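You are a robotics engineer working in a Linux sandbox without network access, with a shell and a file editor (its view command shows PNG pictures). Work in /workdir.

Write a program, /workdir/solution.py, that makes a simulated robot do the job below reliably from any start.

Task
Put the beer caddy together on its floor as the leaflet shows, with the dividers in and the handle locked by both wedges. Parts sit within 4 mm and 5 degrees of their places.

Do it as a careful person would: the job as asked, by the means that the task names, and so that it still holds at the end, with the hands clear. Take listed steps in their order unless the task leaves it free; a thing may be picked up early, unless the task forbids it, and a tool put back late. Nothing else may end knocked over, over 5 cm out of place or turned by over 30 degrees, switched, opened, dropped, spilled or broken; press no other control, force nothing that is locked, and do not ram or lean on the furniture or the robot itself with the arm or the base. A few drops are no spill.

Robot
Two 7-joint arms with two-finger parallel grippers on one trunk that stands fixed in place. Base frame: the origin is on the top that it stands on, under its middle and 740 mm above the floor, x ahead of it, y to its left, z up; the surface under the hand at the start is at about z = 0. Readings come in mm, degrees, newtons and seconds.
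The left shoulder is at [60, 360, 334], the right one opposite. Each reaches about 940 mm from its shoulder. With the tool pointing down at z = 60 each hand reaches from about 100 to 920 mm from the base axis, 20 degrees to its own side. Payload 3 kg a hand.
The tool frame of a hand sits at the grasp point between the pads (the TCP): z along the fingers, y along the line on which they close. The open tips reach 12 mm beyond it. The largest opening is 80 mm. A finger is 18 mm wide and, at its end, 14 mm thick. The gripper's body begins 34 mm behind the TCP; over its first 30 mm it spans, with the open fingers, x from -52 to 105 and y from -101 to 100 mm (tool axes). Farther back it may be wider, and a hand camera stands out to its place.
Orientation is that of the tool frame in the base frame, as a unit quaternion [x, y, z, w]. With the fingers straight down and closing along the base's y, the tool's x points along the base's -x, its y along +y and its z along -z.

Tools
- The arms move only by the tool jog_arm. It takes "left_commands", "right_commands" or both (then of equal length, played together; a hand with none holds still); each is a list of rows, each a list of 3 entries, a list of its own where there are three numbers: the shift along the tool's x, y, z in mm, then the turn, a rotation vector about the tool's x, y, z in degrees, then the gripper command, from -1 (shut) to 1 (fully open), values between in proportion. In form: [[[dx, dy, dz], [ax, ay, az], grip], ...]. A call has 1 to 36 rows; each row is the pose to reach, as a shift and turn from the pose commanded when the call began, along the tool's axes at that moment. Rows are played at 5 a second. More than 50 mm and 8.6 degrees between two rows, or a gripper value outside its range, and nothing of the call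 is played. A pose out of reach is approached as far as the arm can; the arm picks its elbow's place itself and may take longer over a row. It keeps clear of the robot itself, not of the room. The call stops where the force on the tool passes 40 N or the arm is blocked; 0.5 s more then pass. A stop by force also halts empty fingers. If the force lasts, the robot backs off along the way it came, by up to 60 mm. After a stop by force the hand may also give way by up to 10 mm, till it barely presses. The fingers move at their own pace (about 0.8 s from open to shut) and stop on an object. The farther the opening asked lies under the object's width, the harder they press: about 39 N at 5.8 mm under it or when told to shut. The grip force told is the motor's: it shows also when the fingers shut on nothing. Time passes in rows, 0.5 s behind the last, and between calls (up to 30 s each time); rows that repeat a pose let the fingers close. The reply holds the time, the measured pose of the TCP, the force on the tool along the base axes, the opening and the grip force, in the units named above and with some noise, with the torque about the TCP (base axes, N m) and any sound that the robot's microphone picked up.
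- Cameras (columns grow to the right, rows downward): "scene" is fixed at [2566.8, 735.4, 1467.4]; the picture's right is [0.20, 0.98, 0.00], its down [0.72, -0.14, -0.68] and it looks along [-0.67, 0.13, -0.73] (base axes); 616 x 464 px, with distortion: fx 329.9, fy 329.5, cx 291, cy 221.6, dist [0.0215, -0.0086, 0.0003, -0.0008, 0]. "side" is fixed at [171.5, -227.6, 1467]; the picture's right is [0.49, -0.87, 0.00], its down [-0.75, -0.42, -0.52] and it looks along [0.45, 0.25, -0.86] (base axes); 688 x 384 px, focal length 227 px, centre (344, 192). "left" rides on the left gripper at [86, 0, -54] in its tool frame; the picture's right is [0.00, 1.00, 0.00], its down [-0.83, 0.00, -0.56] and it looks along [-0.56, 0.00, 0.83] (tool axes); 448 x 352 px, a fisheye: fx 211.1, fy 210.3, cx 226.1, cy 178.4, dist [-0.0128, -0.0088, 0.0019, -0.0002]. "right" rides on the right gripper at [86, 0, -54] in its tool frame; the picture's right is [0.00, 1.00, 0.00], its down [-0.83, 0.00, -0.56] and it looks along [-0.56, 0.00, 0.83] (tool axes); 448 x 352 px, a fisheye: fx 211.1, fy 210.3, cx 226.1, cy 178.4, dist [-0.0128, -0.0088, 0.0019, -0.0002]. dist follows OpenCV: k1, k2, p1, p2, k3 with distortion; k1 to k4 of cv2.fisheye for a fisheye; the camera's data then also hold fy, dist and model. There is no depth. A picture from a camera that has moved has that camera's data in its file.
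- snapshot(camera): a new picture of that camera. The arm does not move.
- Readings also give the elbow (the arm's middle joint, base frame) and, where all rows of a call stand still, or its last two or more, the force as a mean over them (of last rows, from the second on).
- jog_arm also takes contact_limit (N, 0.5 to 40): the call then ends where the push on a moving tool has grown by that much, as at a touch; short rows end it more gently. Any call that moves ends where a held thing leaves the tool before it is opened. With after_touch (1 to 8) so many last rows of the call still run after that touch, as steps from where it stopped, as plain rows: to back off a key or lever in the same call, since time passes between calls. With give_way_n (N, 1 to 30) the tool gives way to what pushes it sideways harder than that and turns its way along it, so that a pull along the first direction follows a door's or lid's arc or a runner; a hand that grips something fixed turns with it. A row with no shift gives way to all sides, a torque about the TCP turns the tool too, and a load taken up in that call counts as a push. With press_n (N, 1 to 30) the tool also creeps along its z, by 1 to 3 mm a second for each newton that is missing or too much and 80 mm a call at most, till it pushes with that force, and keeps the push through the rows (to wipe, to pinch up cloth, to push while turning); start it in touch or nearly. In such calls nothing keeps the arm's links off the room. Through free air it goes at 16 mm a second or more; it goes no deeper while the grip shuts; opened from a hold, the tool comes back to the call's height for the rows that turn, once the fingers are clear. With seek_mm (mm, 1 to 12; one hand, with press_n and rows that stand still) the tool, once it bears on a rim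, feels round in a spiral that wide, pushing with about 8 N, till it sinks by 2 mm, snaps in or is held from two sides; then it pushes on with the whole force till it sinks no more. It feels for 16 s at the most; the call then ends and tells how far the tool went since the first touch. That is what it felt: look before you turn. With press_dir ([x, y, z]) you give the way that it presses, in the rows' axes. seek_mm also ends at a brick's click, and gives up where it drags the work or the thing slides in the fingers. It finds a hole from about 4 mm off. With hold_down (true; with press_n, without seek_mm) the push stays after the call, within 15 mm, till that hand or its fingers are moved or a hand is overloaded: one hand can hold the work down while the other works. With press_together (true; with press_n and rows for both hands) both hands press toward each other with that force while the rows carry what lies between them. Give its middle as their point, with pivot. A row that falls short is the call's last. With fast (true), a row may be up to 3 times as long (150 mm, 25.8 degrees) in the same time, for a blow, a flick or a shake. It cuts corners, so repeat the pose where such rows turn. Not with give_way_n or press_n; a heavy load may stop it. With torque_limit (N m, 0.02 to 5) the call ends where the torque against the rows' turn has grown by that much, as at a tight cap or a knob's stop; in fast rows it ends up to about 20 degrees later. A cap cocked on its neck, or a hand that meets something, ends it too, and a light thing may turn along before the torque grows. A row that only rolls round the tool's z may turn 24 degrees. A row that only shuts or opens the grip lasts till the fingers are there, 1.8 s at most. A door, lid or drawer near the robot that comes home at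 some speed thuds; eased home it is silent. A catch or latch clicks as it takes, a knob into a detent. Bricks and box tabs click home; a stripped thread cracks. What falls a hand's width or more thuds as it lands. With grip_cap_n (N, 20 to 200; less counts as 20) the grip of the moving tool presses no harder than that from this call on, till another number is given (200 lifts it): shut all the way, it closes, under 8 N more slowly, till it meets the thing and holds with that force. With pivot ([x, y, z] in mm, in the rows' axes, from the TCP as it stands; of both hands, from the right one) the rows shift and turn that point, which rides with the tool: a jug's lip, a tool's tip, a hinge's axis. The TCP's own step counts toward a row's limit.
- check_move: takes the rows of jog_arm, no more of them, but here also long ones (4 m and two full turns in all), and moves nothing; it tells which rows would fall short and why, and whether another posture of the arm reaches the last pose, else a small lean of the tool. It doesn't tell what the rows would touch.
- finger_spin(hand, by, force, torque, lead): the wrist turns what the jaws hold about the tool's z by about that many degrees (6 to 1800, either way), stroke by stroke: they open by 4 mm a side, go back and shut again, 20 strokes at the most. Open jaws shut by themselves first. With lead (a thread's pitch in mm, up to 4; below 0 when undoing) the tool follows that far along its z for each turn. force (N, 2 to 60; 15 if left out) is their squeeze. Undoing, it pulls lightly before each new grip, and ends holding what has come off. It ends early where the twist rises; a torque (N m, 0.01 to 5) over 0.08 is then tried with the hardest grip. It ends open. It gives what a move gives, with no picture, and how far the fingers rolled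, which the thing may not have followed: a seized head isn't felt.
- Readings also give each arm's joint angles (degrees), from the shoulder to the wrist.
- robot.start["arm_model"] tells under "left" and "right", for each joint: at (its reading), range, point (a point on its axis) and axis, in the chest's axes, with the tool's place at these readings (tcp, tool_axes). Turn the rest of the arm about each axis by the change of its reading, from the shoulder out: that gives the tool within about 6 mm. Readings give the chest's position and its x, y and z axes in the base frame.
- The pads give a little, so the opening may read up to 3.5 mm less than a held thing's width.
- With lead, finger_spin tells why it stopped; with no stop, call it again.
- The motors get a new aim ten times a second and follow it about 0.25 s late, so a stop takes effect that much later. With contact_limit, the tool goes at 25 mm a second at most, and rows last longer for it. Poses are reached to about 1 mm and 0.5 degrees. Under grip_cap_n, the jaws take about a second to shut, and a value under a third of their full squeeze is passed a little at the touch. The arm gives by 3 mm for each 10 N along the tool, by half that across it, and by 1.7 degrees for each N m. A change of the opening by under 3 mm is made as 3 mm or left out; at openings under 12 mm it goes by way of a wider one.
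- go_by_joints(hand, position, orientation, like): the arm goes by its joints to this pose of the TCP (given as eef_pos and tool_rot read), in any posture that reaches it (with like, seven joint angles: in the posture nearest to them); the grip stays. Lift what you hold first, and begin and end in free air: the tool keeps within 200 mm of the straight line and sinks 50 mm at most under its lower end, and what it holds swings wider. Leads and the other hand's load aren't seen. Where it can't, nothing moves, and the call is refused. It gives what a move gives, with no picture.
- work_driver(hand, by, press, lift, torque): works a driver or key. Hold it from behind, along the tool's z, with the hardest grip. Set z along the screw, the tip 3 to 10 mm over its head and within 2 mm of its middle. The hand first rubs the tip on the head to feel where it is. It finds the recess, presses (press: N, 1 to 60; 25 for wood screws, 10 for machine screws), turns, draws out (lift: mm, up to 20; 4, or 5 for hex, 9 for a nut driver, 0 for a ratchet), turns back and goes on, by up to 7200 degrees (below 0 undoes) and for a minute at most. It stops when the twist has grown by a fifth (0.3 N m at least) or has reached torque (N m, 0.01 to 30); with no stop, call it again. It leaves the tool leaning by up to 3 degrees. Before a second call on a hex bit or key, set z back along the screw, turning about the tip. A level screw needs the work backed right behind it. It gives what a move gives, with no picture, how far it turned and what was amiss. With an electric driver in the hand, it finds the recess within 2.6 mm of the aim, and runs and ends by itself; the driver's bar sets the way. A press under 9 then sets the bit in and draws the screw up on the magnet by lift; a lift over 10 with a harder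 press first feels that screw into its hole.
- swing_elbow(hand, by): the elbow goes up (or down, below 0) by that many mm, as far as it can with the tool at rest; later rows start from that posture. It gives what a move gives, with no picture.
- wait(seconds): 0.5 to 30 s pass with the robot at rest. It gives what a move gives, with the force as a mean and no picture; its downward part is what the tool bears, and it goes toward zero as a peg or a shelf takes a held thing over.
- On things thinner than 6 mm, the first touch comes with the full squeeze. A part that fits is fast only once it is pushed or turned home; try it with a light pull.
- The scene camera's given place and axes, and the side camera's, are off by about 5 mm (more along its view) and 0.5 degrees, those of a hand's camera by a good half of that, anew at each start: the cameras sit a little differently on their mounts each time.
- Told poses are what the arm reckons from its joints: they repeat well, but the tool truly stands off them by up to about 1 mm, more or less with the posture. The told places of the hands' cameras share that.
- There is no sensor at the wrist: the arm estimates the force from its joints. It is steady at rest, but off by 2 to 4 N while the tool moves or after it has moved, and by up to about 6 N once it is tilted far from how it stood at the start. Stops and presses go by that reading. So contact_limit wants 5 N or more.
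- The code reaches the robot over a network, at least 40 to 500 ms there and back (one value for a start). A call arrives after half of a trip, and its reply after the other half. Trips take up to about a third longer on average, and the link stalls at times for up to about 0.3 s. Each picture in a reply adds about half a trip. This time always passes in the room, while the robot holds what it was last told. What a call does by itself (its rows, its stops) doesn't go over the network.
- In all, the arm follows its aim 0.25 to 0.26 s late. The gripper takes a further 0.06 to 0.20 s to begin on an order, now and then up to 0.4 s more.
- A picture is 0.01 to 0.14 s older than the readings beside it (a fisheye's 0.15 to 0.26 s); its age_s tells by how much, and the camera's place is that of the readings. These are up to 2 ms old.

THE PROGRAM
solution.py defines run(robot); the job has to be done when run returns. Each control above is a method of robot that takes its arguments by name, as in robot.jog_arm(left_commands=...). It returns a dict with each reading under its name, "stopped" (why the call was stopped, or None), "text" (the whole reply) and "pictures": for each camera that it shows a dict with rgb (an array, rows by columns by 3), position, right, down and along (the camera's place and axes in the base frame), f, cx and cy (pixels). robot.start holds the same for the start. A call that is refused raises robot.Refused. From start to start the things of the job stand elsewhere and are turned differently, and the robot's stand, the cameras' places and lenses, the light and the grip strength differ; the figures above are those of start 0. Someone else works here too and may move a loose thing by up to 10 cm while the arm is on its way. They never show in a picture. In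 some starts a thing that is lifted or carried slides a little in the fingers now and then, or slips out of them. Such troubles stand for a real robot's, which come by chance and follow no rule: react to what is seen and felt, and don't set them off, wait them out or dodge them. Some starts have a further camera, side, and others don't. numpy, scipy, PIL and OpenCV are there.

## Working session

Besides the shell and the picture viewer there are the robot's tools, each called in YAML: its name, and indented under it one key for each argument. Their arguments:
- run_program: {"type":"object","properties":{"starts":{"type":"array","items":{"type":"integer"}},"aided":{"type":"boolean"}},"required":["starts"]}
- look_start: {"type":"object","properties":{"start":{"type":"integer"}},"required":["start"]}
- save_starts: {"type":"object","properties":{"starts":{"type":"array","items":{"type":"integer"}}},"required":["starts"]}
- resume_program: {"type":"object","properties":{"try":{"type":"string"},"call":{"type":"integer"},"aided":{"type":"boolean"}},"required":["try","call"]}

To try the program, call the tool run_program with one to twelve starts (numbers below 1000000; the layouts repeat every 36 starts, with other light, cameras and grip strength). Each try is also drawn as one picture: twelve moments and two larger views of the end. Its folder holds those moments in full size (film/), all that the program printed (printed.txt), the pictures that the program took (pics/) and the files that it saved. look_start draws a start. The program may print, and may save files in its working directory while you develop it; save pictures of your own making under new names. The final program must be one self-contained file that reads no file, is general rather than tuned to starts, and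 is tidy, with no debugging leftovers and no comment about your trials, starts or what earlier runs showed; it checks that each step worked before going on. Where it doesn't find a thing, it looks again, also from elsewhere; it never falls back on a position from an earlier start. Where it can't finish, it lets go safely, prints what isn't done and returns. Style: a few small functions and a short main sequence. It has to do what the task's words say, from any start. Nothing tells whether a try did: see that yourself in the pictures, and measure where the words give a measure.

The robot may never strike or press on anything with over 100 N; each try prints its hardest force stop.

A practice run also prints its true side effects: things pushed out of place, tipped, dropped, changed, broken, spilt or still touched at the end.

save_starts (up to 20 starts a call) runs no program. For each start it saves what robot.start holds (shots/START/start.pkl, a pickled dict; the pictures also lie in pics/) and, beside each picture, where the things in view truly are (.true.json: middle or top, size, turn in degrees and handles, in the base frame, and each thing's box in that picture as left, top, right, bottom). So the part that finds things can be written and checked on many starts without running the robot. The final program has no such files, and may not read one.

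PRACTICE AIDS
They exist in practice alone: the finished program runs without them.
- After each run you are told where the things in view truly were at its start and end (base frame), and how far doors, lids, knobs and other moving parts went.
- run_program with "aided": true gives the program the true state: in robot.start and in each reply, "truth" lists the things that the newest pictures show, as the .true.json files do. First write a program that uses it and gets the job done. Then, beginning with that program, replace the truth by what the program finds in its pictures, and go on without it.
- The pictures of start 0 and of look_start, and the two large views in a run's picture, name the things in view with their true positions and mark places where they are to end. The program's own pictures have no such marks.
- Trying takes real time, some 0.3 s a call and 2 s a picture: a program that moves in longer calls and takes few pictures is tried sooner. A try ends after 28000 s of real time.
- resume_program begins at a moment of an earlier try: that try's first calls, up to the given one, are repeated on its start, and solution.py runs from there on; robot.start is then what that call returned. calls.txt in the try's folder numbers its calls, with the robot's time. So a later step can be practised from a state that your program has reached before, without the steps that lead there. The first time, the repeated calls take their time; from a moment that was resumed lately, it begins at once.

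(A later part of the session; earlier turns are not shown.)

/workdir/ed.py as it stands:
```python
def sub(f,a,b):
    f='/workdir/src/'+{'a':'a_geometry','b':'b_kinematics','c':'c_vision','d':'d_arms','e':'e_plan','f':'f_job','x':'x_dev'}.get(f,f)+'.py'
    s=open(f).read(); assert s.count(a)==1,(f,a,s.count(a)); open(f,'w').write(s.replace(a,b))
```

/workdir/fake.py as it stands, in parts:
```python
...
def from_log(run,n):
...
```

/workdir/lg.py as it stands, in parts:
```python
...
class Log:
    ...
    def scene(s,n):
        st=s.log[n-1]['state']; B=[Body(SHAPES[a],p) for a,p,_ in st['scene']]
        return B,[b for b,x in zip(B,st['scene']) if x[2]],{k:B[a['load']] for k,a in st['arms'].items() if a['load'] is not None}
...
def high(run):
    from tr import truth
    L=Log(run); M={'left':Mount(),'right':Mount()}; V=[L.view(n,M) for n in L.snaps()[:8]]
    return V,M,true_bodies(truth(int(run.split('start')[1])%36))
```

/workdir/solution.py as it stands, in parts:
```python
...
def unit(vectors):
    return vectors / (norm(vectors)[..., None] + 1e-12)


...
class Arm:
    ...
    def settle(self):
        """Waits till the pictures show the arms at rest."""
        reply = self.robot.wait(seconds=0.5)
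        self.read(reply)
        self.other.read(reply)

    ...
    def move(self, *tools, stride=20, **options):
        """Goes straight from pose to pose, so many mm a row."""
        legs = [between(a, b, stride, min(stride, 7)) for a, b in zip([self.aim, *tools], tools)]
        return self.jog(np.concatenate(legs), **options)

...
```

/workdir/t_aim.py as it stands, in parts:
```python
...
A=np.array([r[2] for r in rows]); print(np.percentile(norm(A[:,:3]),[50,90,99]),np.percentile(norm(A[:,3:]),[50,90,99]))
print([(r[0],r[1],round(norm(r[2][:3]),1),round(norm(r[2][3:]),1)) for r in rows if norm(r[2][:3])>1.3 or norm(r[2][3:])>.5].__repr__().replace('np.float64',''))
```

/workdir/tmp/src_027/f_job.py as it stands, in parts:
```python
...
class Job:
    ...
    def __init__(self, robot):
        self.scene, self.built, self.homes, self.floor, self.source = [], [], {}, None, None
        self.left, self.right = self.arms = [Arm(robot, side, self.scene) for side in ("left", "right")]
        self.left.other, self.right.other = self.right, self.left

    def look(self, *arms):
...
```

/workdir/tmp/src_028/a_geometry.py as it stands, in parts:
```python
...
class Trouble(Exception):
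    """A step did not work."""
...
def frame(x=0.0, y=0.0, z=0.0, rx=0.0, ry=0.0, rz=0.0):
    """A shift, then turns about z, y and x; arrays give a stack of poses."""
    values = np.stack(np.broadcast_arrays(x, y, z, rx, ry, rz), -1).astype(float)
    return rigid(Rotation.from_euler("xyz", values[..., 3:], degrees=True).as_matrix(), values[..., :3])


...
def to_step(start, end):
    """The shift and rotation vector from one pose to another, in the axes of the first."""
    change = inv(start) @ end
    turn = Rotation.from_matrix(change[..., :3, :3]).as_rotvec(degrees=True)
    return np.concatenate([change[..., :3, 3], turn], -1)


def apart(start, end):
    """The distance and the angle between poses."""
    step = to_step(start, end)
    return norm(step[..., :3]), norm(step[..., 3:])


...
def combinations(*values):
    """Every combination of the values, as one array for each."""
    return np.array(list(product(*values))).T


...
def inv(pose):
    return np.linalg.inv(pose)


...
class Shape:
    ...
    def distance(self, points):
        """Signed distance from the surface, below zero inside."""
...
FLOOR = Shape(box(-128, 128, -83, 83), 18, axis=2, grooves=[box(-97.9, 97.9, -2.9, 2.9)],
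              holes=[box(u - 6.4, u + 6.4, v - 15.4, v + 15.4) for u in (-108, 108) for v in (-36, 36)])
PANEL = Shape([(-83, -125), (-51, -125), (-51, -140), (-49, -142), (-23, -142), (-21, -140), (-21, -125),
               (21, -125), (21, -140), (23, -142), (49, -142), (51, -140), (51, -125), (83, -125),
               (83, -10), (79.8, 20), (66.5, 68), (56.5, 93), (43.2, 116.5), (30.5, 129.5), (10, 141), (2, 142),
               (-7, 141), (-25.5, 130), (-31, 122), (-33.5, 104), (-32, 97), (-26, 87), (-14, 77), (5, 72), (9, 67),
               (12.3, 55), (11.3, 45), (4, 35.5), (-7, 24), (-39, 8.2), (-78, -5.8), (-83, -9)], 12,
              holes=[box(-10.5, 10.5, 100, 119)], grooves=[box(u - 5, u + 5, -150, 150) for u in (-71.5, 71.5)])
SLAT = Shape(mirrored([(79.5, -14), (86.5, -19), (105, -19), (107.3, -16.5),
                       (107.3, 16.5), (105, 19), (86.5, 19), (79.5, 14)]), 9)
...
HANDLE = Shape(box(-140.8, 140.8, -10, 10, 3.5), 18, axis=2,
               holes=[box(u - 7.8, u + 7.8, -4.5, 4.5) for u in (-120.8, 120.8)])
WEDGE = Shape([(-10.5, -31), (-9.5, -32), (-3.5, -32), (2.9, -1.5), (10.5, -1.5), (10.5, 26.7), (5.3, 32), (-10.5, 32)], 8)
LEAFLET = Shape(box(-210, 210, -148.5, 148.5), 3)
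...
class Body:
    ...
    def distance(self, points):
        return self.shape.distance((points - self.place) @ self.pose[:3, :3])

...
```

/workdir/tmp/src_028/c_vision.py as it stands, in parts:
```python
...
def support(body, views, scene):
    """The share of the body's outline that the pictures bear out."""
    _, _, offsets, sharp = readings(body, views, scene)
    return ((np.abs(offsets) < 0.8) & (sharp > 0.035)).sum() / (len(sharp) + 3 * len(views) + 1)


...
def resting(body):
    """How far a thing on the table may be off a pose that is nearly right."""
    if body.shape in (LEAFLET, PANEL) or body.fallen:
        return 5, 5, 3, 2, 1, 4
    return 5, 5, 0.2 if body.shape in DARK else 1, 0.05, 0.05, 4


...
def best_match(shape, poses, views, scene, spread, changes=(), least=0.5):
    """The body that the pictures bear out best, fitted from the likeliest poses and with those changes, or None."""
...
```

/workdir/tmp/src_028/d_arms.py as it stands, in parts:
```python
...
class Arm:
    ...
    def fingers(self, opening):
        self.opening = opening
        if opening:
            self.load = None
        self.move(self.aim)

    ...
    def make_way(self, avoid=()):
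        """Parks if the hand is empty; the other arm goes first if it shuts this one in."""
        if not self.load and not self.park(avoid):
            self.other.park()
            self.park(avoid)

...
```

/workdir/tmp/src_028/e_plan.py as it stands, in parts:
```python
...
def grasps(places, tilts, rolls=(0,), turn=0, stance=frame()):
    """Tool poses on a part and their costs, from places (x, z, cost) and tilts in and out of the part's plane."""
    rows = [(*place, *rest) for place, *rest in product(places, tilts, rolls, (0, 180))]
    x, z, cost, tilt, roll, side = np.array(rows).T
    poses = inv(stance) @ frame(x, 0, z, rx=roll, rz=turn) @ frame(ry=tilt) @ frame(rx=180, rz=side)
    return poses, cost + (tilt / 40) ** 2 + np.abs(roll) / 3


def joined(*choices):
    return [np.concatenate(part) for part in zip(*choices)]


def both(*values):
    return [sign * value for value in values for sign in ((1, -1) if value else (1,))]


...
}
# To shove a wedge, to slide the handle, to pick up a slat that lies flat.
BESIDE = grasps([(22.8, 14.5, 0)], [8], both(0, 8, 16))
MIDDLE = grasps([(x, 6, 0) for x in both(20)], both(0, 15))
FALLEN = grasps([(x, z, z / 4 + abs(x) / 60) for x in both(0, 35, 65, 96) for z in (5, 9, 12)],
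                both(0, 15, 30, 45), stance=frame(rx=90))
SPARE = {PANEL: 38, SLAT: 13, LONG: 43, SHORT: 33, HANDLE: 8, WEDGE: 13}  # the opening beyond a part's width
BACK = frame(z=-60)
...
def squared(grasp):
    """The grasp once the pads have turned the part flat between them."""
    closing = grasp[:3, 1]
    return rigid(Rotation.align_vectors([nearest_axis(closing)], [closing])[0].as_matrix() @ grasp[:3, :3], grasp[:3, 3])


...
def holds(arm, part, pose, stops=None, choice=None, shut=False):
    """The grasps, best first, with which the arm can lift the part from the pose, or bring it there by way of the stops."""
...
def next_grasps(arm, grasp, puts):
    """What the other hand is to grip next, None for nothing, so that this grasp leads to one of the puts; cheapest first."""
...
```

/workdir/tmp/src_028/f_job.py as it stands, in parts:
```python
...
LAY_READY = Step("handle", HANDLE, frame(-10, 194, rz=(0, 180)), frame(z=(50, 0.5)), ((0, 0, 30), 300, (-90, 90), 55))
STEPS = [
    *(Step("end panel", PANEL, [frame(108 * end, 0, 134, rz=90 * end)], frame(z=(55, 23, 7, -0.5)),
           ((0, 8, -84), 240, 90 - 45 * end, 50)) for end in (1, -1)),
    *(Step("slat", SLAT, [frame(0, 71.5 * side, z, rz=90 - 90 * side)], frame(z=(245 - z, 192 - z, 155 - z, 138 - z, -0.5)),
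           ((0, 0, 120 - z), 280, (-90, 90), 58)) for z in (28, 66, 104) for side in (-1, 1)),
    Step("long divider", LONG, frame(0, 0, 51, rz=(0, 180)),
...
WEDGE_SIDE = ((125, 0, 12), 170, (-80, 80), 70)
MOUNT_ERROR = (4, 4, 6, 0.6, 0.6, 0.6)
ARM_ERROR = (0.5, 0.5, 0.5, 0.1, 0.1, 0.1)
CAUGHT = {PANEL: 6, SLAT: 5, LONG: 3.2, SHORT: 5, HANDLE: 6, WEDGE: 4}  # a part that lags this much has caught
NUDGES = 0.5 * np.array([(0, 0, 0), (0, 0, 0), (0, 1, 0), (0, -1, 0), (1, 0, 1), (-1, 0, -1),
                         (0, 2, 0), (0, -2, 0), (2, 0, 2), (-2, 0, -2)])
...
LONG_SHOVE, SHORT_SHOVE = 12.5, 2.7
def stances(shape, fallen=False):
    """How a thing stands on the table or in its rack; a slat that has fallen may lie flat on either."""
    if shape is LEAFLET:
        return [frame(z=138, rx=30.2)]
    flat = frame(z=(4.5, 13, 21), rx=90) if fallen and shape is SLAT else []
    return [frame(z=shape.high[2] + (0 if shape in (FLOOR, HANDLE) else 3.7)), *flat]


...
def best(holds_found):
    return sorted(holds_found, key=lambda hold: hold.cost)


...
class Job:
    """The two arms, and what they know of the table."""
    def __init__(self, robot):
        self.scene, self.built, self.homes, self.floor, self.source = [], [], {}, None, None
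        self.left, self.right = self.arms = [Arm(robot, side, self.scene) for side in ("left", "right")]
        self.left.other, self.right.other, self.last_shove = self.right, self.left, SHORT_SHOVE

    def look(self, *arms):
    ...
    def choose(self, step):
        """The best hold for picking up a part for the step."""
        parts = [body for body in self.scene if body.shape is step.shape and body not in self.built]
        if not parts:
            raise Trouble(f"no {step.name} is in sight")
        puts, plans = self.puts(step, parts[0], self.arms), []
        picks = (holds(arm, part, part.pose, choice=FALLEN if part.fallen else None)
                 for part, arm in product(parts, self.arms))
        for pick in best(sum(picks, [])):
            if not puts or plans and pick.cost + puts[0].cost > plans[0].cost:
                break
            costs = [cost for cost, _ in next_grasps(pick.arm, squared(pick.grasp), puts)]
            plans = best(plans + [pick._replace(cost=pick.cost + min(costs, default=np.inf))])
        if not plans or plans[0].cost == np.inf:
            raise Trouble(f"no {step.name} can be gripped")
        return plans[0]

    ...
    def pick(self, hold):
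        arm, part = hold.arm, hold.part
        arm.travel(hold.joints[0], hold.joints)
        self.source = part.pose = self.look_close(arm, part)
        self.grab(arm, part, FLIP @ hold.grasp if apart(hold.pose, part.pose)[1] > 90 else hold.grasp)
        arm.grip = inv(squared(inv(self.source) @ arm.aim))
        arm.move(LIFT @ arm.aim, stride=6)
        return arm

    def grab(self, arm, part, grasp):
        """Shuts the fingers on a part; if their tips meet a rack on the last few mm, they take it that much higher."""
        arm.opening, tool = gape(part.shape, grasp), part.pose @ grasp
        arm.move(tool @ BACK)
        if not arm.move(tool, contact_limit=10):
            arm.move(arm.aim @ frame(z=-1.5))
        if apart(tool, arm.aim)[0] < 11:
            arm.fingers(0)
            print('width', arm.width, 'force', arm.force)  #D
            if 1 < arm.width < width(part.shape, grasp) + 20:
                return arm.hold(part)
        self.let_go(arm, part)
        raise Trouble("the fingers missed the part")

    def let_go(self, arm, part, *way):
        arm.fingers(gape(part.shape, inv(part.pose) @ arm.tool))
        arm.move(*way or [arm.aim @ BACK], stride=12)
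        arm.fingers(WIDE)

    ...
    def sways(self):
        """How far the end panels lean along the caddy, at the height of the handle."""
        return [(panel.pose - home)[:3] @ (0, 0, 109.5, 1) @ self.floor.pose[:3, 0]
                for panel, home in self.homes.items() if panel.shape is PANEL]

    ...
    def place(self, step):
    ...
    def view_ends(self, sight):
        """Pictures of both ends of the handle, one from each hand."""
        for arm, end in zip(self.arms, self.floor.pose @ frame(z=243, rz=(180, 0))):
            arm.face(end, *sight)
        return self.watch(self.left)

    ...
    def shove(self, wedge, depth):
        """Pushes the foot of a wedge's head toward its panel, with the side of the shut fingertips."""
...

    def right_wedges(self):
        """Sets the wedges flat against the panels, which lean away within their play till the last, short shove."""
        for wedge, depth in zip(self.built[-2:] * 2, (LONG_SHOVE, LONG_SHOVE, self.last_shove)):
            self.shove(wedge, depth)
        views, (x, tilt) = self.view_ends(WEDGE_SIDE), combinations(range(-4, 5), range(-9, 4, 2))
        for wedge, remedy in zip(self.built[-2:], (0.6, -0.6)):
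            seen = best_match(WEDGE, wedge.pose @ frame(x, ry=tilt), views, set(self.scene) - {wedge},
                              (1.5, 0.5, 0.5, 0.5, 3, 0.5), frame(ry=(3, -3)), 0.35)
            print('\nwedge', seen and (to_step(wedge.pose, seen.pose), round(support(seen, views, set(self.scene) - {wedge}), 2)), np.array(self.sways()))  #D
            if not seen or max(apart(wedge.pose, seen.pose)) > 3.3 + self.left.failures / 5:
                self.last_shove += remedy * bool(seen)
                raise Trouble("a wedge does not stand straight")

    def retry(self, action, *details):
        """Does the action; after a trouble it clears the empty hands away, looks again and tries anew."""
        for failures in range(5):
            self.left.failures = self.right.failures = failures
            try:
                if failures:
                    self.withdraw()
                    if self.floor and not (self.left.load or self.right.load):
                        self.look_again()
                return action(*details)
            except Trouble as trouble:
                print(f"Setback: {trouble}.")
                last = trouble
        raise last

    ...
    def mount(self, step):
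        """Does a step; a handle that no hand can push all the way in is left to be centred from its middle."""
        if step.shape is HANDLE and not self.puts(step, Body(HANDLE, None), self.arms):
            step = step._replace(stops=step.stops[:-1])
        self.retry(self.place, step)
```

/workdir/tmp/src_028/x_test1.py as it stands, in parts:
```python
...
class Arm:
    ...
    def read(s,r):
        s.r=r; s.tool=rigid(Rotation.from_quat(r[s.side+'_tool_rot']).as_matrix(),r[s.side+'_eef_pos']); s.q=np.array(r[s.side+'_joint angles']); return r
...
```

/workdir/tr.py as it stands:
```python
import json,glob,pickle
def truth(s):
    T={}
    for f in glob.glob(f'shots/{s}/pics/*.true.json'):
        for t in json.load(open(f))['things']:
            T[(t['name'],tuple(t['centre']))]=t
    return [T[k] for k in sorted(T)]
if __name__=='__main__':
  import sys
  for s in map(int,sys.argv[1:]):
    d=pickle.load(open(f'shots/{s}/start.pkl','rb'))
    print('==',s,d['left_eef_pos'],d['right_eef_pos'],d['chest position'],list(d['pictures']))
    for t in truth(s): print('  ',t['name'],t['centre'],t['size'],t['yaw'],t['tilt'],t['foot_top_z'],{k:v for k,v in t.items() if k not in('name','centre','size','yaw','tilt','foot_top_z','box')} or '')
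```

View /workdir/tmp/m.png

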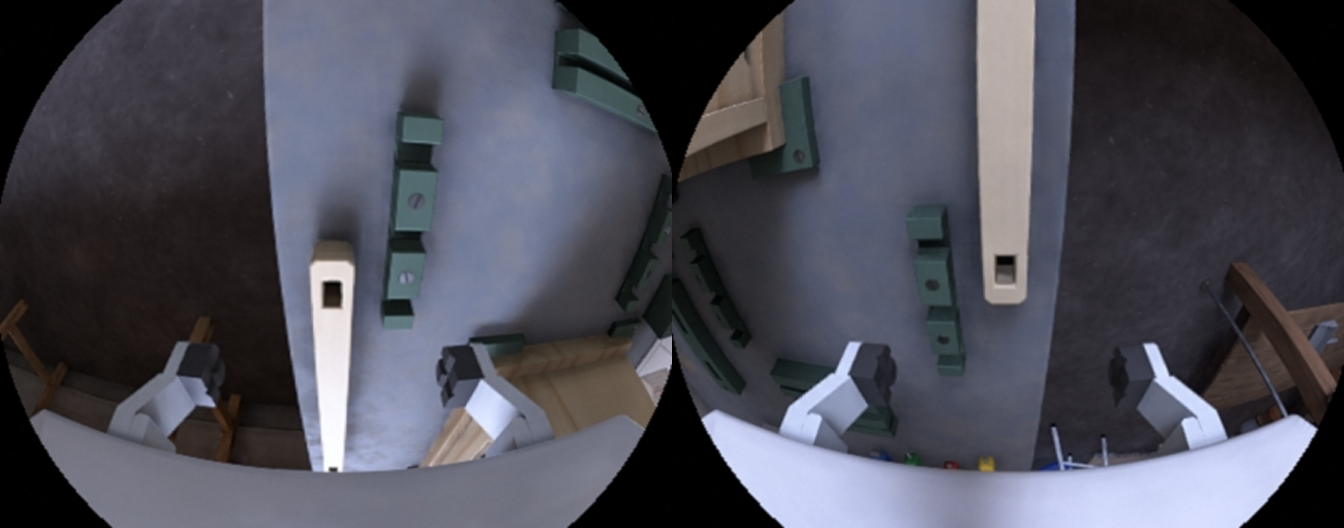

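```bash
cd /workdir && cat > e_r.py <<'EOF'
from ed import sub
sub('f','''        self.scene, self.built, self.homes, self.floor, self.source = [], [], {}, None, None
''','''        self.scene, self.built, self.misses, self.homes, self.floor, self.source = [], [], [], {}, None, None
''')
sub('f','''        self.left.other, self.right.other, self.last_shove = self.right, self.left, SHORT_SHOVE
''','''        self.left.other, self.right.other = self.right, self.left
''')
sub('f','''        """The best hold for picking up a part for the step."""''','''        """The best hold for picking up a part for the step, rather not where the fingers have missed before."""''')
sub('f','''        picks = (holds(arm, part, part.pose, choice=FALLEN if part.fallen else None)
                 for part, arm in product(parts, self.arms))
        for pick in best(sum(picks, [])):
''','''        picks = (pick._replace(cost=pick.cost + 6 * sum(apart(miss, pick.pose @ pick.grasp)[0] < 30 for miss in self.misses))
                 for part, arm in product(parts, self.arms)
                 for pick in holds(arm, part, part.pose, choice=FALLEN.get(part.shape) if part.fallen else None))
        for pick in best(picks):
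''')
sub('f','''        self.let_go(arm, part)
        raise Trouble("the fingers missed the part")''','''        self.misses.append(tool)
        self.let_go(arm, part)
        raise Trouble("the fingers missed the part")''')
sub('f','''        arm.grip = inv(squared(inv(self.source) @ arm.aim))
''','''        on_its_side = part.shape is HANDLE and arm.width < 2 * HANDLE.half + 0.4
        arm.grip = inv(squared(inv(self.source) @ arm.aim)) @ frame(rx=90 * on_its_side)
''')
s=open('src/f_job.py').read(); a=s.index('    def right_wedges(self):'); b=s.index('    def retry(self')
s=s[:a]+'''    def askew(self, wedge, views):
        """By how many mm or degrees a wedge is off its place."""
        (x, tilt), others = combinations(range(-4, 5), range(-9, 4, 2)), set(self.scene) - {wedge}
        seen = best_match(WEDGE, wedge.pose @ frame(x, ry=tilt), views, others, WEDGE_PLAY, frame(ry=(3, -3)), 0.35)
        print('\\nwedge', seen and (to_step(wedge.pose, seen.pose), round(support(seen, views, others), 2)), np.array(self.sways()))  #D
        return max(apart(wedge.pose, seen.pose)) if seen else np.inf

    def right_wedges(self):
        """Sets the wedges flat against the panels, which lean away within their play till the last, short shove."""
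        wedges, last = self.built[-2:], SHORT_SHOVE
        for slack in (3.3, 3.6, 4):
            for wedge, depth in zip(wedges * 2, (LONG_SHOVE, LONG_SHOVE, last)):
                self.shove(wedge, depth)
            views = self.view_ends(WEDGE_SIDE)
            first, second = (self.askew(wedge, views) for wedge in wedges)
            if max(first, second) < slack:
                return
            last += 0.5 if first > second else -0.5
        raise Trouble("a wedge does not stand straight")

'''+s[b:]
open('src/f_job.py','w').write(s)
sub('f','''ARM_ERROR = (0.5, 0.5, 0.5, 0.1, 0.1, 0.1)
''','''ARM_ERROR = (0.5, 0.5, 0.5, 0.1, 0.1, 0.1)
WEDGE_PLAY = (1.5, 0.5, 0.5, 0.5, 3, 0.5)
''')
sub('f','for failures in range(5):','for failures in range(7):')
sub('f','''    """How a thing stands on the table or in its rack; a slat that has fallen may lie flat on either."""''',
 '''    """How a thing stands on the table or in its rack; a slat or wedge that has fallen may lie flat on either."""''')
sub('f','''    flat = frame(z=(4.5, 13, 21), rx=90) if fallen and shape is SLAT else []
    return [frame(z=shape.high[2] + (0 if shape in (FLOOR, HANDLE) else 3.7)), *flat]''',
'''    flat = {SLAT: frame(z=(4.5, 13, 21), rx=90), WEDGE: frame(z=(4, 4, 12, 12), rx=both(90, 90))} if fallen else {}
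    return [frame(z=shape.high[2] + (0 if shape in (FLOOR, HANDLE) else 3.7)), *flat.get(shape, ())]''')
sub('e','''# To shove a wedge, to slide the handle, to pick up a slat that lies flat.
''','''# To pick it up when it lies flat.
FALLEN = {
    SLAT: grasps([(x, z, z / 4 + abs(x) / 60) for x in both(0, 35, 65, 96) for z in (5, 9, 12)],
                 both(0, 15, 30, 45), stance=frame(rx=90)),
    WEDGE: joined(*(grasps([(x, z, z / 4 + x / 20) for x in (14, 19) for z in (9, 10.5, 12)],
                           both(0, 15, 30, 45), stance=frame(rx=turn, rz=turn)) for turn in both(90))),
}
# To shove a wedge, and to slide the handle.
''')
sub('e','''FALLEN = grasps([(x, z, z / 4 + abs(x) / 60) for x in both(0, 35, 65, 96) for z in (5, 9, 12)],
                both(0, 15, 30, 45), stance=frame(rx=90))
''','')
sub('c','''    if body.shape in (LEAFLET, PANEL) or body.fallen:
        return 5, 5, 3, 2, 1, 4
''','''    if body.shape in (LEAFLET, PANEL) or body.fallen:
        return 5, 5, 3, 2, 4 if body.shape is WEDGE else 1, 4
''')
EOF
python e_r.py; python build.py 0 14; grep -h -A3 -E "== step (-1|11) " runs/02[0-8]*/printed.txt | grep '^width' | awk '{print $2}' | sort | uniq -c; cat build.py fake.py t_fake.py; cat src/x_test1.py | head -30
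```

```text
      2 19.2
      5 19.3
     30 19.4
     33 19.5
     24 19.6
      4 19.7
      2 19.8
import sys,glob,pickle
first,last=int(sys.argv[1]),int(sys.argv[2]); res=None
if len(sys.argv)>3:
    m=pickle.load(open(f'runs/{sys.argv[3]}/log.pkl','rb'))['marks'][first]; res=pickle.dumps(m[1]); print('resume at own call',m[0])
s=''.join(open(f).read() for f in sorted(glob.glob('src/[a-w]_*.py')))+open('src/x_dev.py').read()+f'FIRST,LAST,RESUME={first},{last},{res!r}\n'
compile(s,'solution.py','exec'); open('solution.py','w').write(s)
# kinematic stand-in for the robot: checks planning offline
from dev import *
from tr import truth
class Fake:
    class Refused(Exception): pass
    def __init__(s,n):
        s.start=pickle.load(open(f'/workdir/shots/{n}/start.pkl','rb')); s.r=dict(s.start); s.ch={k:Chain(s.start,k) for k in('left','right')}; s.t=0; s.log=[]
        s.q={k:np.array(s.start[k+'_joint angles']) for k in s.ch}; s.held=9
    def put(s,k,q):
        s.q[k]=q; T=s.ch[k].forward(q[None])[0][0]; s.r.update({k+'_eef_pos':T[:3,3],k+'_tool_rot':Rotation.from_matrix(T[:3,:3]).as_quat(),k+'_joint angles':q,'stopped':None}); return dict(s.r)
    def go_by_joints(s,hand,position,orientation,like):
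        s.t+=.9+abs(like-s.q[hand]).max()/42; s.log.append((hand[0],np.round(position).astype(int).tolist())); return s.put(hand,np.array(like))
    def jog_arm(s,**kw):
        k='left' if 'left_commands' in kw else 'right'; q=s.q[k]; T=s.ch[k].forward(q[None])[0][0]
        for a,b,g in kw[k+'_commands']:
            n,ok=s.ch[k].solve((T@from_step(a+b))[None],q,1); s.t+=.2
            if not ok[0]: print('   !! unreachable row',k); break
            q=n[0]
        s.r[k+'_grip_width']=max(s.held,(g+1)*40); s.t+=.7
        return s.put(k,q)
    def snapshot(s,camera): return s.start
def from_log(run,n):
    from lg import Log,SHAPES
    L=Log(run); st=L.log[n-1]['state']; R=Fake(int(run.split('start')[1])%36); J=Job(R)
    for nme,p,built in st['scene']:
        b=Body(SHAPES[nme],np.array(p)); J.scene.append(b)
        if built: J.built.append(b)
        if nme=='FLOOR': J.floor=b
    J.homes.update({J.scene[k]:p for k,p in st['homes'].items()})
    for a in J.arms:
        d=st['arms'][a.side]; R.r[a.side+'_grip_width']=d['width']; a.read(R.put(a.side,d['joints'])); a.tool=d['tool']; a.aim=d['aim']; a.mount.pose=d['mount']; a.opening=d['opening']
        if d['load'] is not None: a.load=J.scene[d['load']]; a.grip=d['grip']
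    return J,L
from fake import *
import dev,traceback,os
def desc(h):
    g=h.grasp; back=-g[:3,2]
    return f'{h.arm.side[0]} c{h.cost:.1f} u{g[0,3]:.0f} lean{np.degrees(np.arcsin(h.pose[:2,:3]@back)).round()} cam{(h.pose[:2,:3]@g[:3,0]).round()}'
dev.Arm.look=dev.Arm.settle=lambda s:None; dev.Job.check=lambda s,p,w:setattr(p.part,"pose",s.seat(p)) or 0; dev.settle_on=lambda b,p,*a:setattr(b,'pose',p[0]); _pr=Job.press; Job.press=lambda s,p:_pr(s,p) or True; dev.fit=lambda *a,**k:None; dev.support=lambda *a:1; dev.best_match=lambda sh,p,*a:Body(sh,p[len(p)//2]); dev.Job.look_again=lambda s:None; dev.Job.measure=lambda *a,**k:None; dev.print=lambda *a,**k:print(*a) if a[0]=='TROUBLE' else None
Job.retry=lambda s,a,*d:a(*d)
_p,_i=Job.pick,Job.insert
def pick(s,h): print('   pick',h.part.place[:2],desc(h),end=' | '); return _p(s,h)
def ins(s,h,st): print('put',desc(h),end=' | '); return _i(s,h,st)
Job.pick,Job.insert=pick,ins
_f=Arm.face
def face(s,pose,target,*a,**k):
    _f(s,pose,target,*a,**k); d=(s.tool@CAMERA_IN_TOOL)[:3,3]-pose[:3]@(*target,1); print(f'eye {norm(d):.0f} az{np.degrees(np.arctan2(d[1],d[0])):.0f} sl{np.degrees(np.arccos(unit(d)[2])):.0f}',end=' | ')
Arm.face=face
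_r=Arm.route
def route(s,g,m=25):
    r=_r(s,g,m)
    if not len(r) and m==25: print('noroute',end=' ')
    if 0: Q=np.array([s.joints,g]); print('\n   noroute',s.side,s.room(Q),Q.round().tolist(),s.chain.forward(Q)[0][:,:3,3].round().tolist())
    return r
Arm.route=route
_t=Arm.travel
def trav(s,g,*a):
    try: _t(s,g,*a)
    except Trouble:
        Q=np.array([s.joints,g]); print('\n   room',s.room(Q),len(s.stations(Q)),Q.round(),s.chain.forward(Q)[0][:,:3,3].round(),'other',s.other.tool[:3,3].round()); raise
Arm.travel=trav
for n in map(int,sys.argv[1:]):
    R=Fake(n); J=Job(R); J.scene+=true_bodies(truth(n)); J.floor=[b for b in J.scene if b.shape is FLOOR][0]; J.built.append(J.floor)
    if not any(b.shape is LEAFLET for b in J.scene): J.scene.append(Body(LEAFLET,frame(598,J.floor.place[1]-247,138,rx=30.2)))
    print('=====',n)
    for a in J.arms: a.move(frame(z=max(450-a.aim[2,3],0))@a.aim,stride=40)
    J.right.park(); J.left.park()
    for k,st in [(-1,LAY_READY)]+list(enumerate(STEPS)):
        if 'NOSLAT' in os.environ and st.shape is SLAT:
            p=next(b for b in J.scene if b.shape is SLAT and b not in J.built); p.pose=J.floor.pose@st.goals[0]; J.built.append(p); continue
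        t0=time.time(); print(k,st.name,end='')
        try: J.mount(st)
        except Trouble as e:
            print('\n   TROUBLE',e,[f.name for f in traceback.extract_tb(e.__traceback__)][2:])
            p=next((a.load for a in J.arms if a.load),None) or next((b for b in J.scene if b.shape is st.shape and b not in J.built and len(J.built)<k+2),None)
            for a in J.arms: a.load=None; a.ahead=[]
            if p and k>=0: J.homes[p]=p.pose=J.floor.pose@st.goals[0]; J.built.append(p)
            for a in J.arms: a.read(R.put(a.side,a.chain.postures(frame(380,a.chain.shoulder[1],470,rx=180,rz=180)[None])[1][0])); a.aim=a.tool; a.fingers(80)
        print(f'{time.time()-t0:.0f}s robot {R.t:.0f}',flush=True)
import pickle,time
np.set_printoptions(suppress=True,precision=1,linewidth=170)
MOUNT = frame(86, 0, -54, ry=-34.2) @ frame(rz=90)
class Arm:
    def __init__(s,robot,side):
        s.robot,s.side=robot,side; s.chain=Chain(robot.start,side); s.grip=1.; s.read(robot.start); s.aim=s.tool
    def read(s,r):
        s.r=r; s.tool=rigid(Rotation.from_quat(r[s.side+'_tool_rot']).as_matrix(),r[s.side+'_eef_pos']); s.q=np.array(r[s.side+'_joint angles']); return r
    def play(s,poses,**kw):
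        for k in range(0,len(poses),20):
            ch=poses[k:k+20]
            st=to_step(s.aim,np.array(ch))
            r=s.read(s.robot.jog_arm(**{s.side+'_commands':[[list(a[:3]),list(a[3:]),s.grip] for a in st]},**kw))
            s.aim=ch[-1]
            if r['stopped']: print(r['stopped']); s.aim=s.tool; return
    def travel(s,T,mode):
        _,q=s.chain.postures(T[None]); q=q[np.argmin(s.chain.strain(q))]
        t0=s.r['clock'];dq=np.abs(q-s.q).max()
        if mode=='jog':
            P=s.chain.forward(np.linspace(s.q,q,200))[0]; rows=[s.aim]
            for p in P[1:]:
                d,a=apart(rows[-1],p)
                if d>40 or a>6.8: rows.append(p)
            s.play(rows[1:]+list(between(rows[-1],T,45,8))+[T])
        else:
            try:
                r=s.read(s.robot.go_by_joints(hand=s.side,position=list(T[:3,3]),orientation=list(Rotation.from_matrix(T[:3,:3]).as_quat()),like=list(q))); s.aim=T
                print([l for l in r['text'].split('\n') if not l.startswith(('left_','right_','chest','clock'))])
            except s.robot.Refused as e: print('refused',e); return s.travel(T,'jog')
        print(s.side,mode,'t',round(s.r['clock']-t0,1),'dq',dq.round(),'plan',q,'got',s.q,'err',to_step(T,s.tool))
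```

```bash
cd /workdir && cat > t_fw.py <<'EOF'
import sys
seed=int(sys.argv.pop()); 
exec(open('t_fake.py').read())
from lg import Log
import lg
L=Log('028_start71'); lg.Log=lambda r:L
rng=np.random.default_rng(seed); Job.centre_handle=lambda s:None
for k in range(12):
    J,_=from_log('028_start71',L.marks[12][0]+12)
    W=[b for b in J.scene if b.shape is WEDGE]; J.scene.remove(W[1]); w=W[0]
    for a in J.arms: a.load=None; a.fingers(80); a.make_way()
    while True:
        w.pose=frame(560+rng.choice([-1,1])*rng.uniform(120,240),rng.uniform(-300,-80),4,rx=rng.choice([90,-90]),rz=(yaw:=rng.uniform(0,360)))
        if J.floor.distance(w.skin).min()>0: break
    print('\n',w.place.round(),round(yaw),end='')
    try: J.mount(STEPS[12])
    except Trouble as e: print('TROUBLE',e,[f.name for f in traceback.extract_tb(e.__traceback__)][2:],end='')
for k,st in ((-1,LAY_READY),(11,STEPS[11])):
    J,_=from_log('028_start71',L.marks[k][0]+(1 if k<0 else 4)); J.left.robot.held=17.5
    print('\nhandle',end='')
    try: J.mount(st)
    except Trouble as e: print('TROUBLE',e,[f.name for f in traceback.extract_tb(e.__traceback__)][2:],end='')
EOF
(timeout 500 python t_fw.py 1 > tmp/fa.txt 2>&1 & timeout 500 python t_fw.py 2 > tmp/fb.txt 2>&1; wait); cat tmp/fa.txt tmp/fb.txt | sed 's/\.\([] ]\)/\1/g; s/  */ /g' | cut -c1-220
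```

```text
noroute 
 [ 326 -268 4] 342 pick [ 325.94 -268.28] l c10.5 u0 lean[-0 0] cam[0 1] | eye 190 az-140 sl65 | put l c1.8 u-0 lean[ 0 90] cam[0 0] | noroute 
 [ 389 -118 4] 147TROUBLE no wedge can be gripped ['<lambda>', 'place', 'choose']noroute 
 [ 775 -233 4] 163TROUBLE no wedge can be gripped ['<lambda>', 'place', 'choose']noroute 
 [ 728 -255 4] 94TROUBLE no wedge can be gripped ['<lambda>', 'place', 'choose']noroute 
 [ 406 -193 4] 353TROUBLE no wedge can be gripped ['<lambda>', 'place', 'choose']noroute 
 [ 767 -181 4] 100TROUBLE no wedge can be gripped ['<lambda>', 'place', 'choose']noroute 
 [ 796 -186 4] 42TROUBLE no wedge can be gripped ['<lambda>', 'place', 'choose']noroute 
 [ 347 -165 4] 330TROUBLE no wedge can be gripped ['<lambda>', 'place', 'choose']noroute 
 [ 377 -199 4] 22TROUBLE no wedge can be gripped ['<lambda>', 'place', 'choose']noroute 
 [ 338 -170 4] 94 pick [ 337.68 -169.55] l c9.9 u0 lean[-0 -0] cam[-1 -0] | eye 190 az-120 sl65 | put l c1.8 u0 lean[ 0 90] cam[0 0] | noroute 
 [ 379 -188 4] 271TROUBLE no wedge can be gripped ['<lambda>', 'place', 'choose']noroute 
 [ 342 -150 4] 283 pick [ 341.64 -149.68] l c9.9 u0 lean[-0 -0] cam[-1 -0] | TROUBLE the part cannot be handed over ['<lambda>', 'place', 'carry', 'hand_over']
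handle pick [567.19 -37.15] r c4.3 u20 lean[-0 0] cam[ 1 -0] | eye 240 az40 sl135 | eye 240 az-126 sl93 | eye 300 az70 sl55 | put r c0.4 u-20 lean[0 0] cam[ 1 -0] | 
handle pick [550.1 28.7] l c8.8 u129 lean[-0 -0] cam[-1 -0] | eye 240 az-115 sl105 | eye 240 az40 sl80 | put r c3.9 u-129 lean[15 -0] cam[ 1 -0] | eye 300 az120 sl80 | noroute 
 [ 716 -121 4] 33TROUBLE no wedge can be gripped ['<lambda>', 'place', 'choose']noroute 
 [ 353 -259 4] 20 pick [ 352.57 -258.66] l c13.5 u0 lean[-10 28] cam[-0 1] | eye 190 az-120 sl65 | put l c1.0 u-0 lean[ 0 60] cam[-0 -0] | noroute 
 [ 759 -176 4] 54TROUBLE no wedge can be gripped ['<lambda>', 'place', 'choose']noroute 
 [ 760 -207 4] 228TROUBLE no wedge can be gripped ['<lambda>', 'place', 'choose']noroute 
 [ 762 -214 4] 67TROUBLE no wedge can be gripped ['<lambda>', 'place', 'choose']noroute 
 [ 379 -104 4] 279 pick [ 378.67 -103.93] l c9.9 u0 lean[-0 -0] cam[-1 -0] | TROUBLE the part cannot be handed over ['<lambda>', 'place', 'carry', 'hand_over']noroute 
 [ 791 -196 4] 250TROUBLE no wedge can be gripped ['<lambda>', 'place', 'choose']noroute 
 [ 693 -256 4] 318TROUBLE no wedge can be gripped ['<lambda>', 'place', 'choose']noroute 
 [ 782 -158 4] 146TROUBLE no wedge can be gripped ['<lambda>', 'place', 'choose']noroute 
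 [ 751 -110 4] 158TROUBLE no wedge can be gripped ['<lambda>', 'place', 'choose']noroute 
 [ 366 -118 4] 179TROUBLE no wedge can be gripped ['<lambda>', 'place', 'choose']noroute 
 [ 399 -185 4] 78 pick [ 399.32 -184.98] l c10.9 u0 lean[-15 3] cam[-1 0] | eye 190 az-120 sl65 | put l c1.4 u-0 lean[ 0 75] cam[-0 -0] | 
handle pick [567.19 -37.15] r c4.3 u20 lean[-0 0] cam[ 1 -0] | eye 240 az40 sl135 | eye 240 az-126 sl93 | eye 300 az70 sl55 | put r c0.4 u-20 lean[0 0] cam[ 1 -0] | 
handle pick [550.1 28.7] l c8.8 u129 lean[-0 -0] cam[-1 -0] | eye 240 az-115 sl105 | eye 240 az40 sl80 | put r c3.9 u-129 lean[15 -0] cam[ 1 -0] | eye 300 az120 sl80 | 
```

```bash
cd /workdir && cat > t_fw2.py <<'EOF'
from fake import *
from lg import Log
J,L=from_log('028_start71',689)
W=[b for b in J.scene if b.shape is WEDGE]; J.scene.remove(W[1]); w=W[0]
for a in J.arms: a.load=None
puts=J.puts(STEPS[12],w,J.arms); print([(p.arm.side[0],round(p.cost,1)) for p in puts])
for x,y,yaw in ((389,-118,147),(775,-233,163),(767,-181,100),(796,-186,42),(347,-165,330),(379,-188,271),(366,-118,179)):
    w.pose=frame(x,y,4,rx=90,rz=yaw)
    for a in J.arms:
        H=holds(a,w,w.pose,choice=FALLEN[WEDGE])
        print(x,y,yaw,a.side,[(round(h.cost),(h.grasp[:3,2]).round(1).tolist(),h.grasp[2,0].round(1),len(next_grasps(a,squared(h.grasp),puts))) for h in H[:5]])
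EOF
python t_fw2.py | sed 's/np.float64//g'
```

```text
[('r', (0.3)), ('l', (0.3)), ('r', (0.4)), ('l', (0.4)), ('l', (0.4)), ('r', (0.4)), ('r', (0.4)), ('l', (0.4)), ('l', (0.4)), ('r', (0.4)), ('l', (0.4)), ('l', (0.4)), ('r', (0.4)), ('r', (0.5)), ('l', (0.5)), ('l', (0.5)), ('r', (0.5)), ('r', (0.6)), ('l', (0.6)), ('r', (0.6)), ('r', (0.6)), ('r', (0.6)), ('r', (0.6)), ('r', (0.6)), ('r', (0.6)), ('l', (0.7)), ('r', (0.7)), ('r', (0.7)), ('r', (0.7)), ('r', (0.8)), ('l', (0.8)), ('r', (0.9)), ('r', (0.9)), ('r', (0.9)), ('l', (1.0)), ('l', (1.1)), ('l', (1.1)), ('l', (1.1)), ('l', (1.1)), ('r', (1.1)), ('l', (1.2)), ('l', (1.2)), ('l', (1.3)), ('r', (1.4)), ('l', (1.5)), ('l', (1.6)), ('l', (1.8)), ('l', (1.9))]
389 -118 147 left []
389 -118 147 right []
775 -233 163 left []
775 -233 163 right []
767 -181 100 left []
767 -181 100 right []
796 -186 42 left []
796 -186 42 right []
347 -165 330 left [(5, [0.0, -1.0, -0.3], (-1.0), 0), (5, [0.0, -1.0, -0.3], (-1.0), 0), (5, [0.0, -0.9, -0.5], (-0.9), 0), (5, [0.0, -0.9, -0.5], (-0.9), 6), (5, [0.0, -1.0, -0.0], (-1.0), 0)]
347 -165 330 right [(6, [-0.0, -1.0, -0.3], (1.0), 6), (6, [-0.0, -1.0, -0.0], (1.0), 6), (6, [-0.0, -1.0, -0.3], (1.0), 6), (6, [0.0, -1.0, -0.3], (-1.0), 0), (6, [0.0, -1.0, -0.3], (-1.0), 0)]
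379 -188 271 left [(4, [-0.0, -1.0, -0.0], (1.0), 0), (4, [-0.0, -1.0, -0.0], (1.0), 6), (4, [-0.0, -1.0, -0.0], (1.0), 6), (4, [-0.0, -1.0, -0.0], (1.0), 6), (4, [-0.0, -1.0, -0.3], (1.0), 6)]
379 -188 271 right [(4, [-0.0, -1.0, -0.0], (1.0), 0), (4, [-0.0, -1.0, -0.0], (1.0), 6), (5, [-0.0, -1.0, -0.0], (1.0), 6), (5, [-0.0, -1.0, -0.0], (1.0), 6), (5, [-0.0, -1.0, -0.0], (1.0), 6)]
366 -118 179 left []
366 -118 179 right []
```

```bash
cd /workdir && sed -i 's/rx=90,rz=yaw/rx=-90,rz=yaw/; s/; print(\[(p.arm.*$//' t_fw2.py && python t_fw2.py | sed 's/np.float64//g'; grep -h -A1 "truly, at the end" runs/027_start64/*.txt | head -3; ls runs/027_start64
```

```text
389 -118 147 left []
389 -118 147 right []
775 -233 163 left []
775 -233 163 right []
767 -181 100 left []
767 -181 100 right []
796 -186 42 left []
796 -186 42 right []
347 -165 330 left [(7, [0.0, 0.9, 0.5], (0.9), 0), (8, [-0.0, 0.9, 0.5], (-0.9), 0), (10, [0.0, 0.9, 0.5], (0.9), 0), (11, [-0.0, 0.9, 0.5], (-0.9), 0)]
347 -165 330 right [(9, [0.0, 0.9, 0.5], (0.9), 0), (9, [-0.0, 0.9, 0.5], (-0.9), 0), (12, [0.0, 0.9, 0.5], (0.9), 0), (12, [-0.0, 0.9, 0.5], (-0.9), 0)]
379 -188 271 left [(5, [-0.0, 1.0, 0.3], (-1.0), 0), (6, [-0.0, 1.0, 0.3], (-1.0), 0), (6, [-0.0, 0.9, 0.5], (-0.9), 0), (6, [-0.0, 0.9, 0.5], (-0.9), 0)]
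379 -188 271 right [(6, [-0.0, 1.0, 0.3], (-1.0), 0), (6, [-0.0, 1.0, 0.3], (-1.0), 0), (8, [-0.0, 0.9, 0.5], (-0.9), 0), (12, [-0.0, 0.9, 0.5], (-0.9), 0)]
366 -118 179 left []
366 -118 179 right []
calls.txt
film
film.png
log.pkl
pics
printed.txt
solution.py
```

```bash
cd /workdir && cp tmp/src_028/e_plan.py tmp/src_028/c_vision.py src/ && cat > e_r2.py <<'EOF'
from ed import sub
sub('f','choice=FALLEN.get(part.shape) if part.fallen','choice=FALLEN if part.fallen')
sub('f','a slat or wedge that has fallen','a slat that has fallen')
sub('f','''    flat = {SLAT: frame(z=(4.5, 13, 21), rx=90), WEDGE: frame(z=(4, 4, 12, 12), rx=both(90, 90))} if fallen else {}
    return [frame(z=shape.high[2] + (0 if shape in (FLOOR, HANDLE) else 3.7)), *flat.get(shape, ())]''','''    flat = frame(z=(4.5, 13, 21), rx=90) if fallen and shape is SLAT else []
    return [frame(z=shape.high[2] + (0 if shape in (FLOOR, HANDLE) else 3.7)), *flat]''')
EOF
python e_r2.py; cat > h_drop.py <<'EOF'
_pick, _mount2, _run2, H = Job.pick, _mount, run, dict(drop=False)
def pick(job, hold):
    arm = _pick(job, hold)
    if H['drop']:
        H['drop'], rng, part = False, H['rng'], arm.load
        toward = unit((job.floor.place - part.place) * (1, 1, 0)) * rng.uniform(0, 35) * (part.shape is SLAT) + rng.normal(0, 10, 3)
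        arm.move(frame(z=rng.uniform(20, 60)) @ arm.aim)
        arm.move(frame(*toward[:2]) @ arm.aim @ frame(rz=rng.uniform(-15, 15), rx=rng.uniform(-10, 10) if part.shape is SLAT else 35))
        arm.fingers(45); arm.settle()
        raise Trouble('HARNESS DROP')
    return arm
Job.pick = pick
def _mount(job, step):
    k = next((k for k, s in enumerate(STEPS) if s is step), -1)
    H['drop'] = k in H['steps']
    try: _mount2(job, step)
    except Trouble:
        if k >= 0 or job.left.load or job.right.load: raise
        print('TROUBLE handle lost')
def run(robot):
    H['rng'] = rng = np.random.default_rng(int(abs(robot.start['left_eef_pos'][0] * 10)))
    H['steps'] = [-1, *rng.choice(range(2, 8), 2, replace=False)]
    _run2(robot)
EOF
python build.py 0 8 && cat h_drop.py >> solution.py && python -c "import solution"
```

```text
(no output)
```

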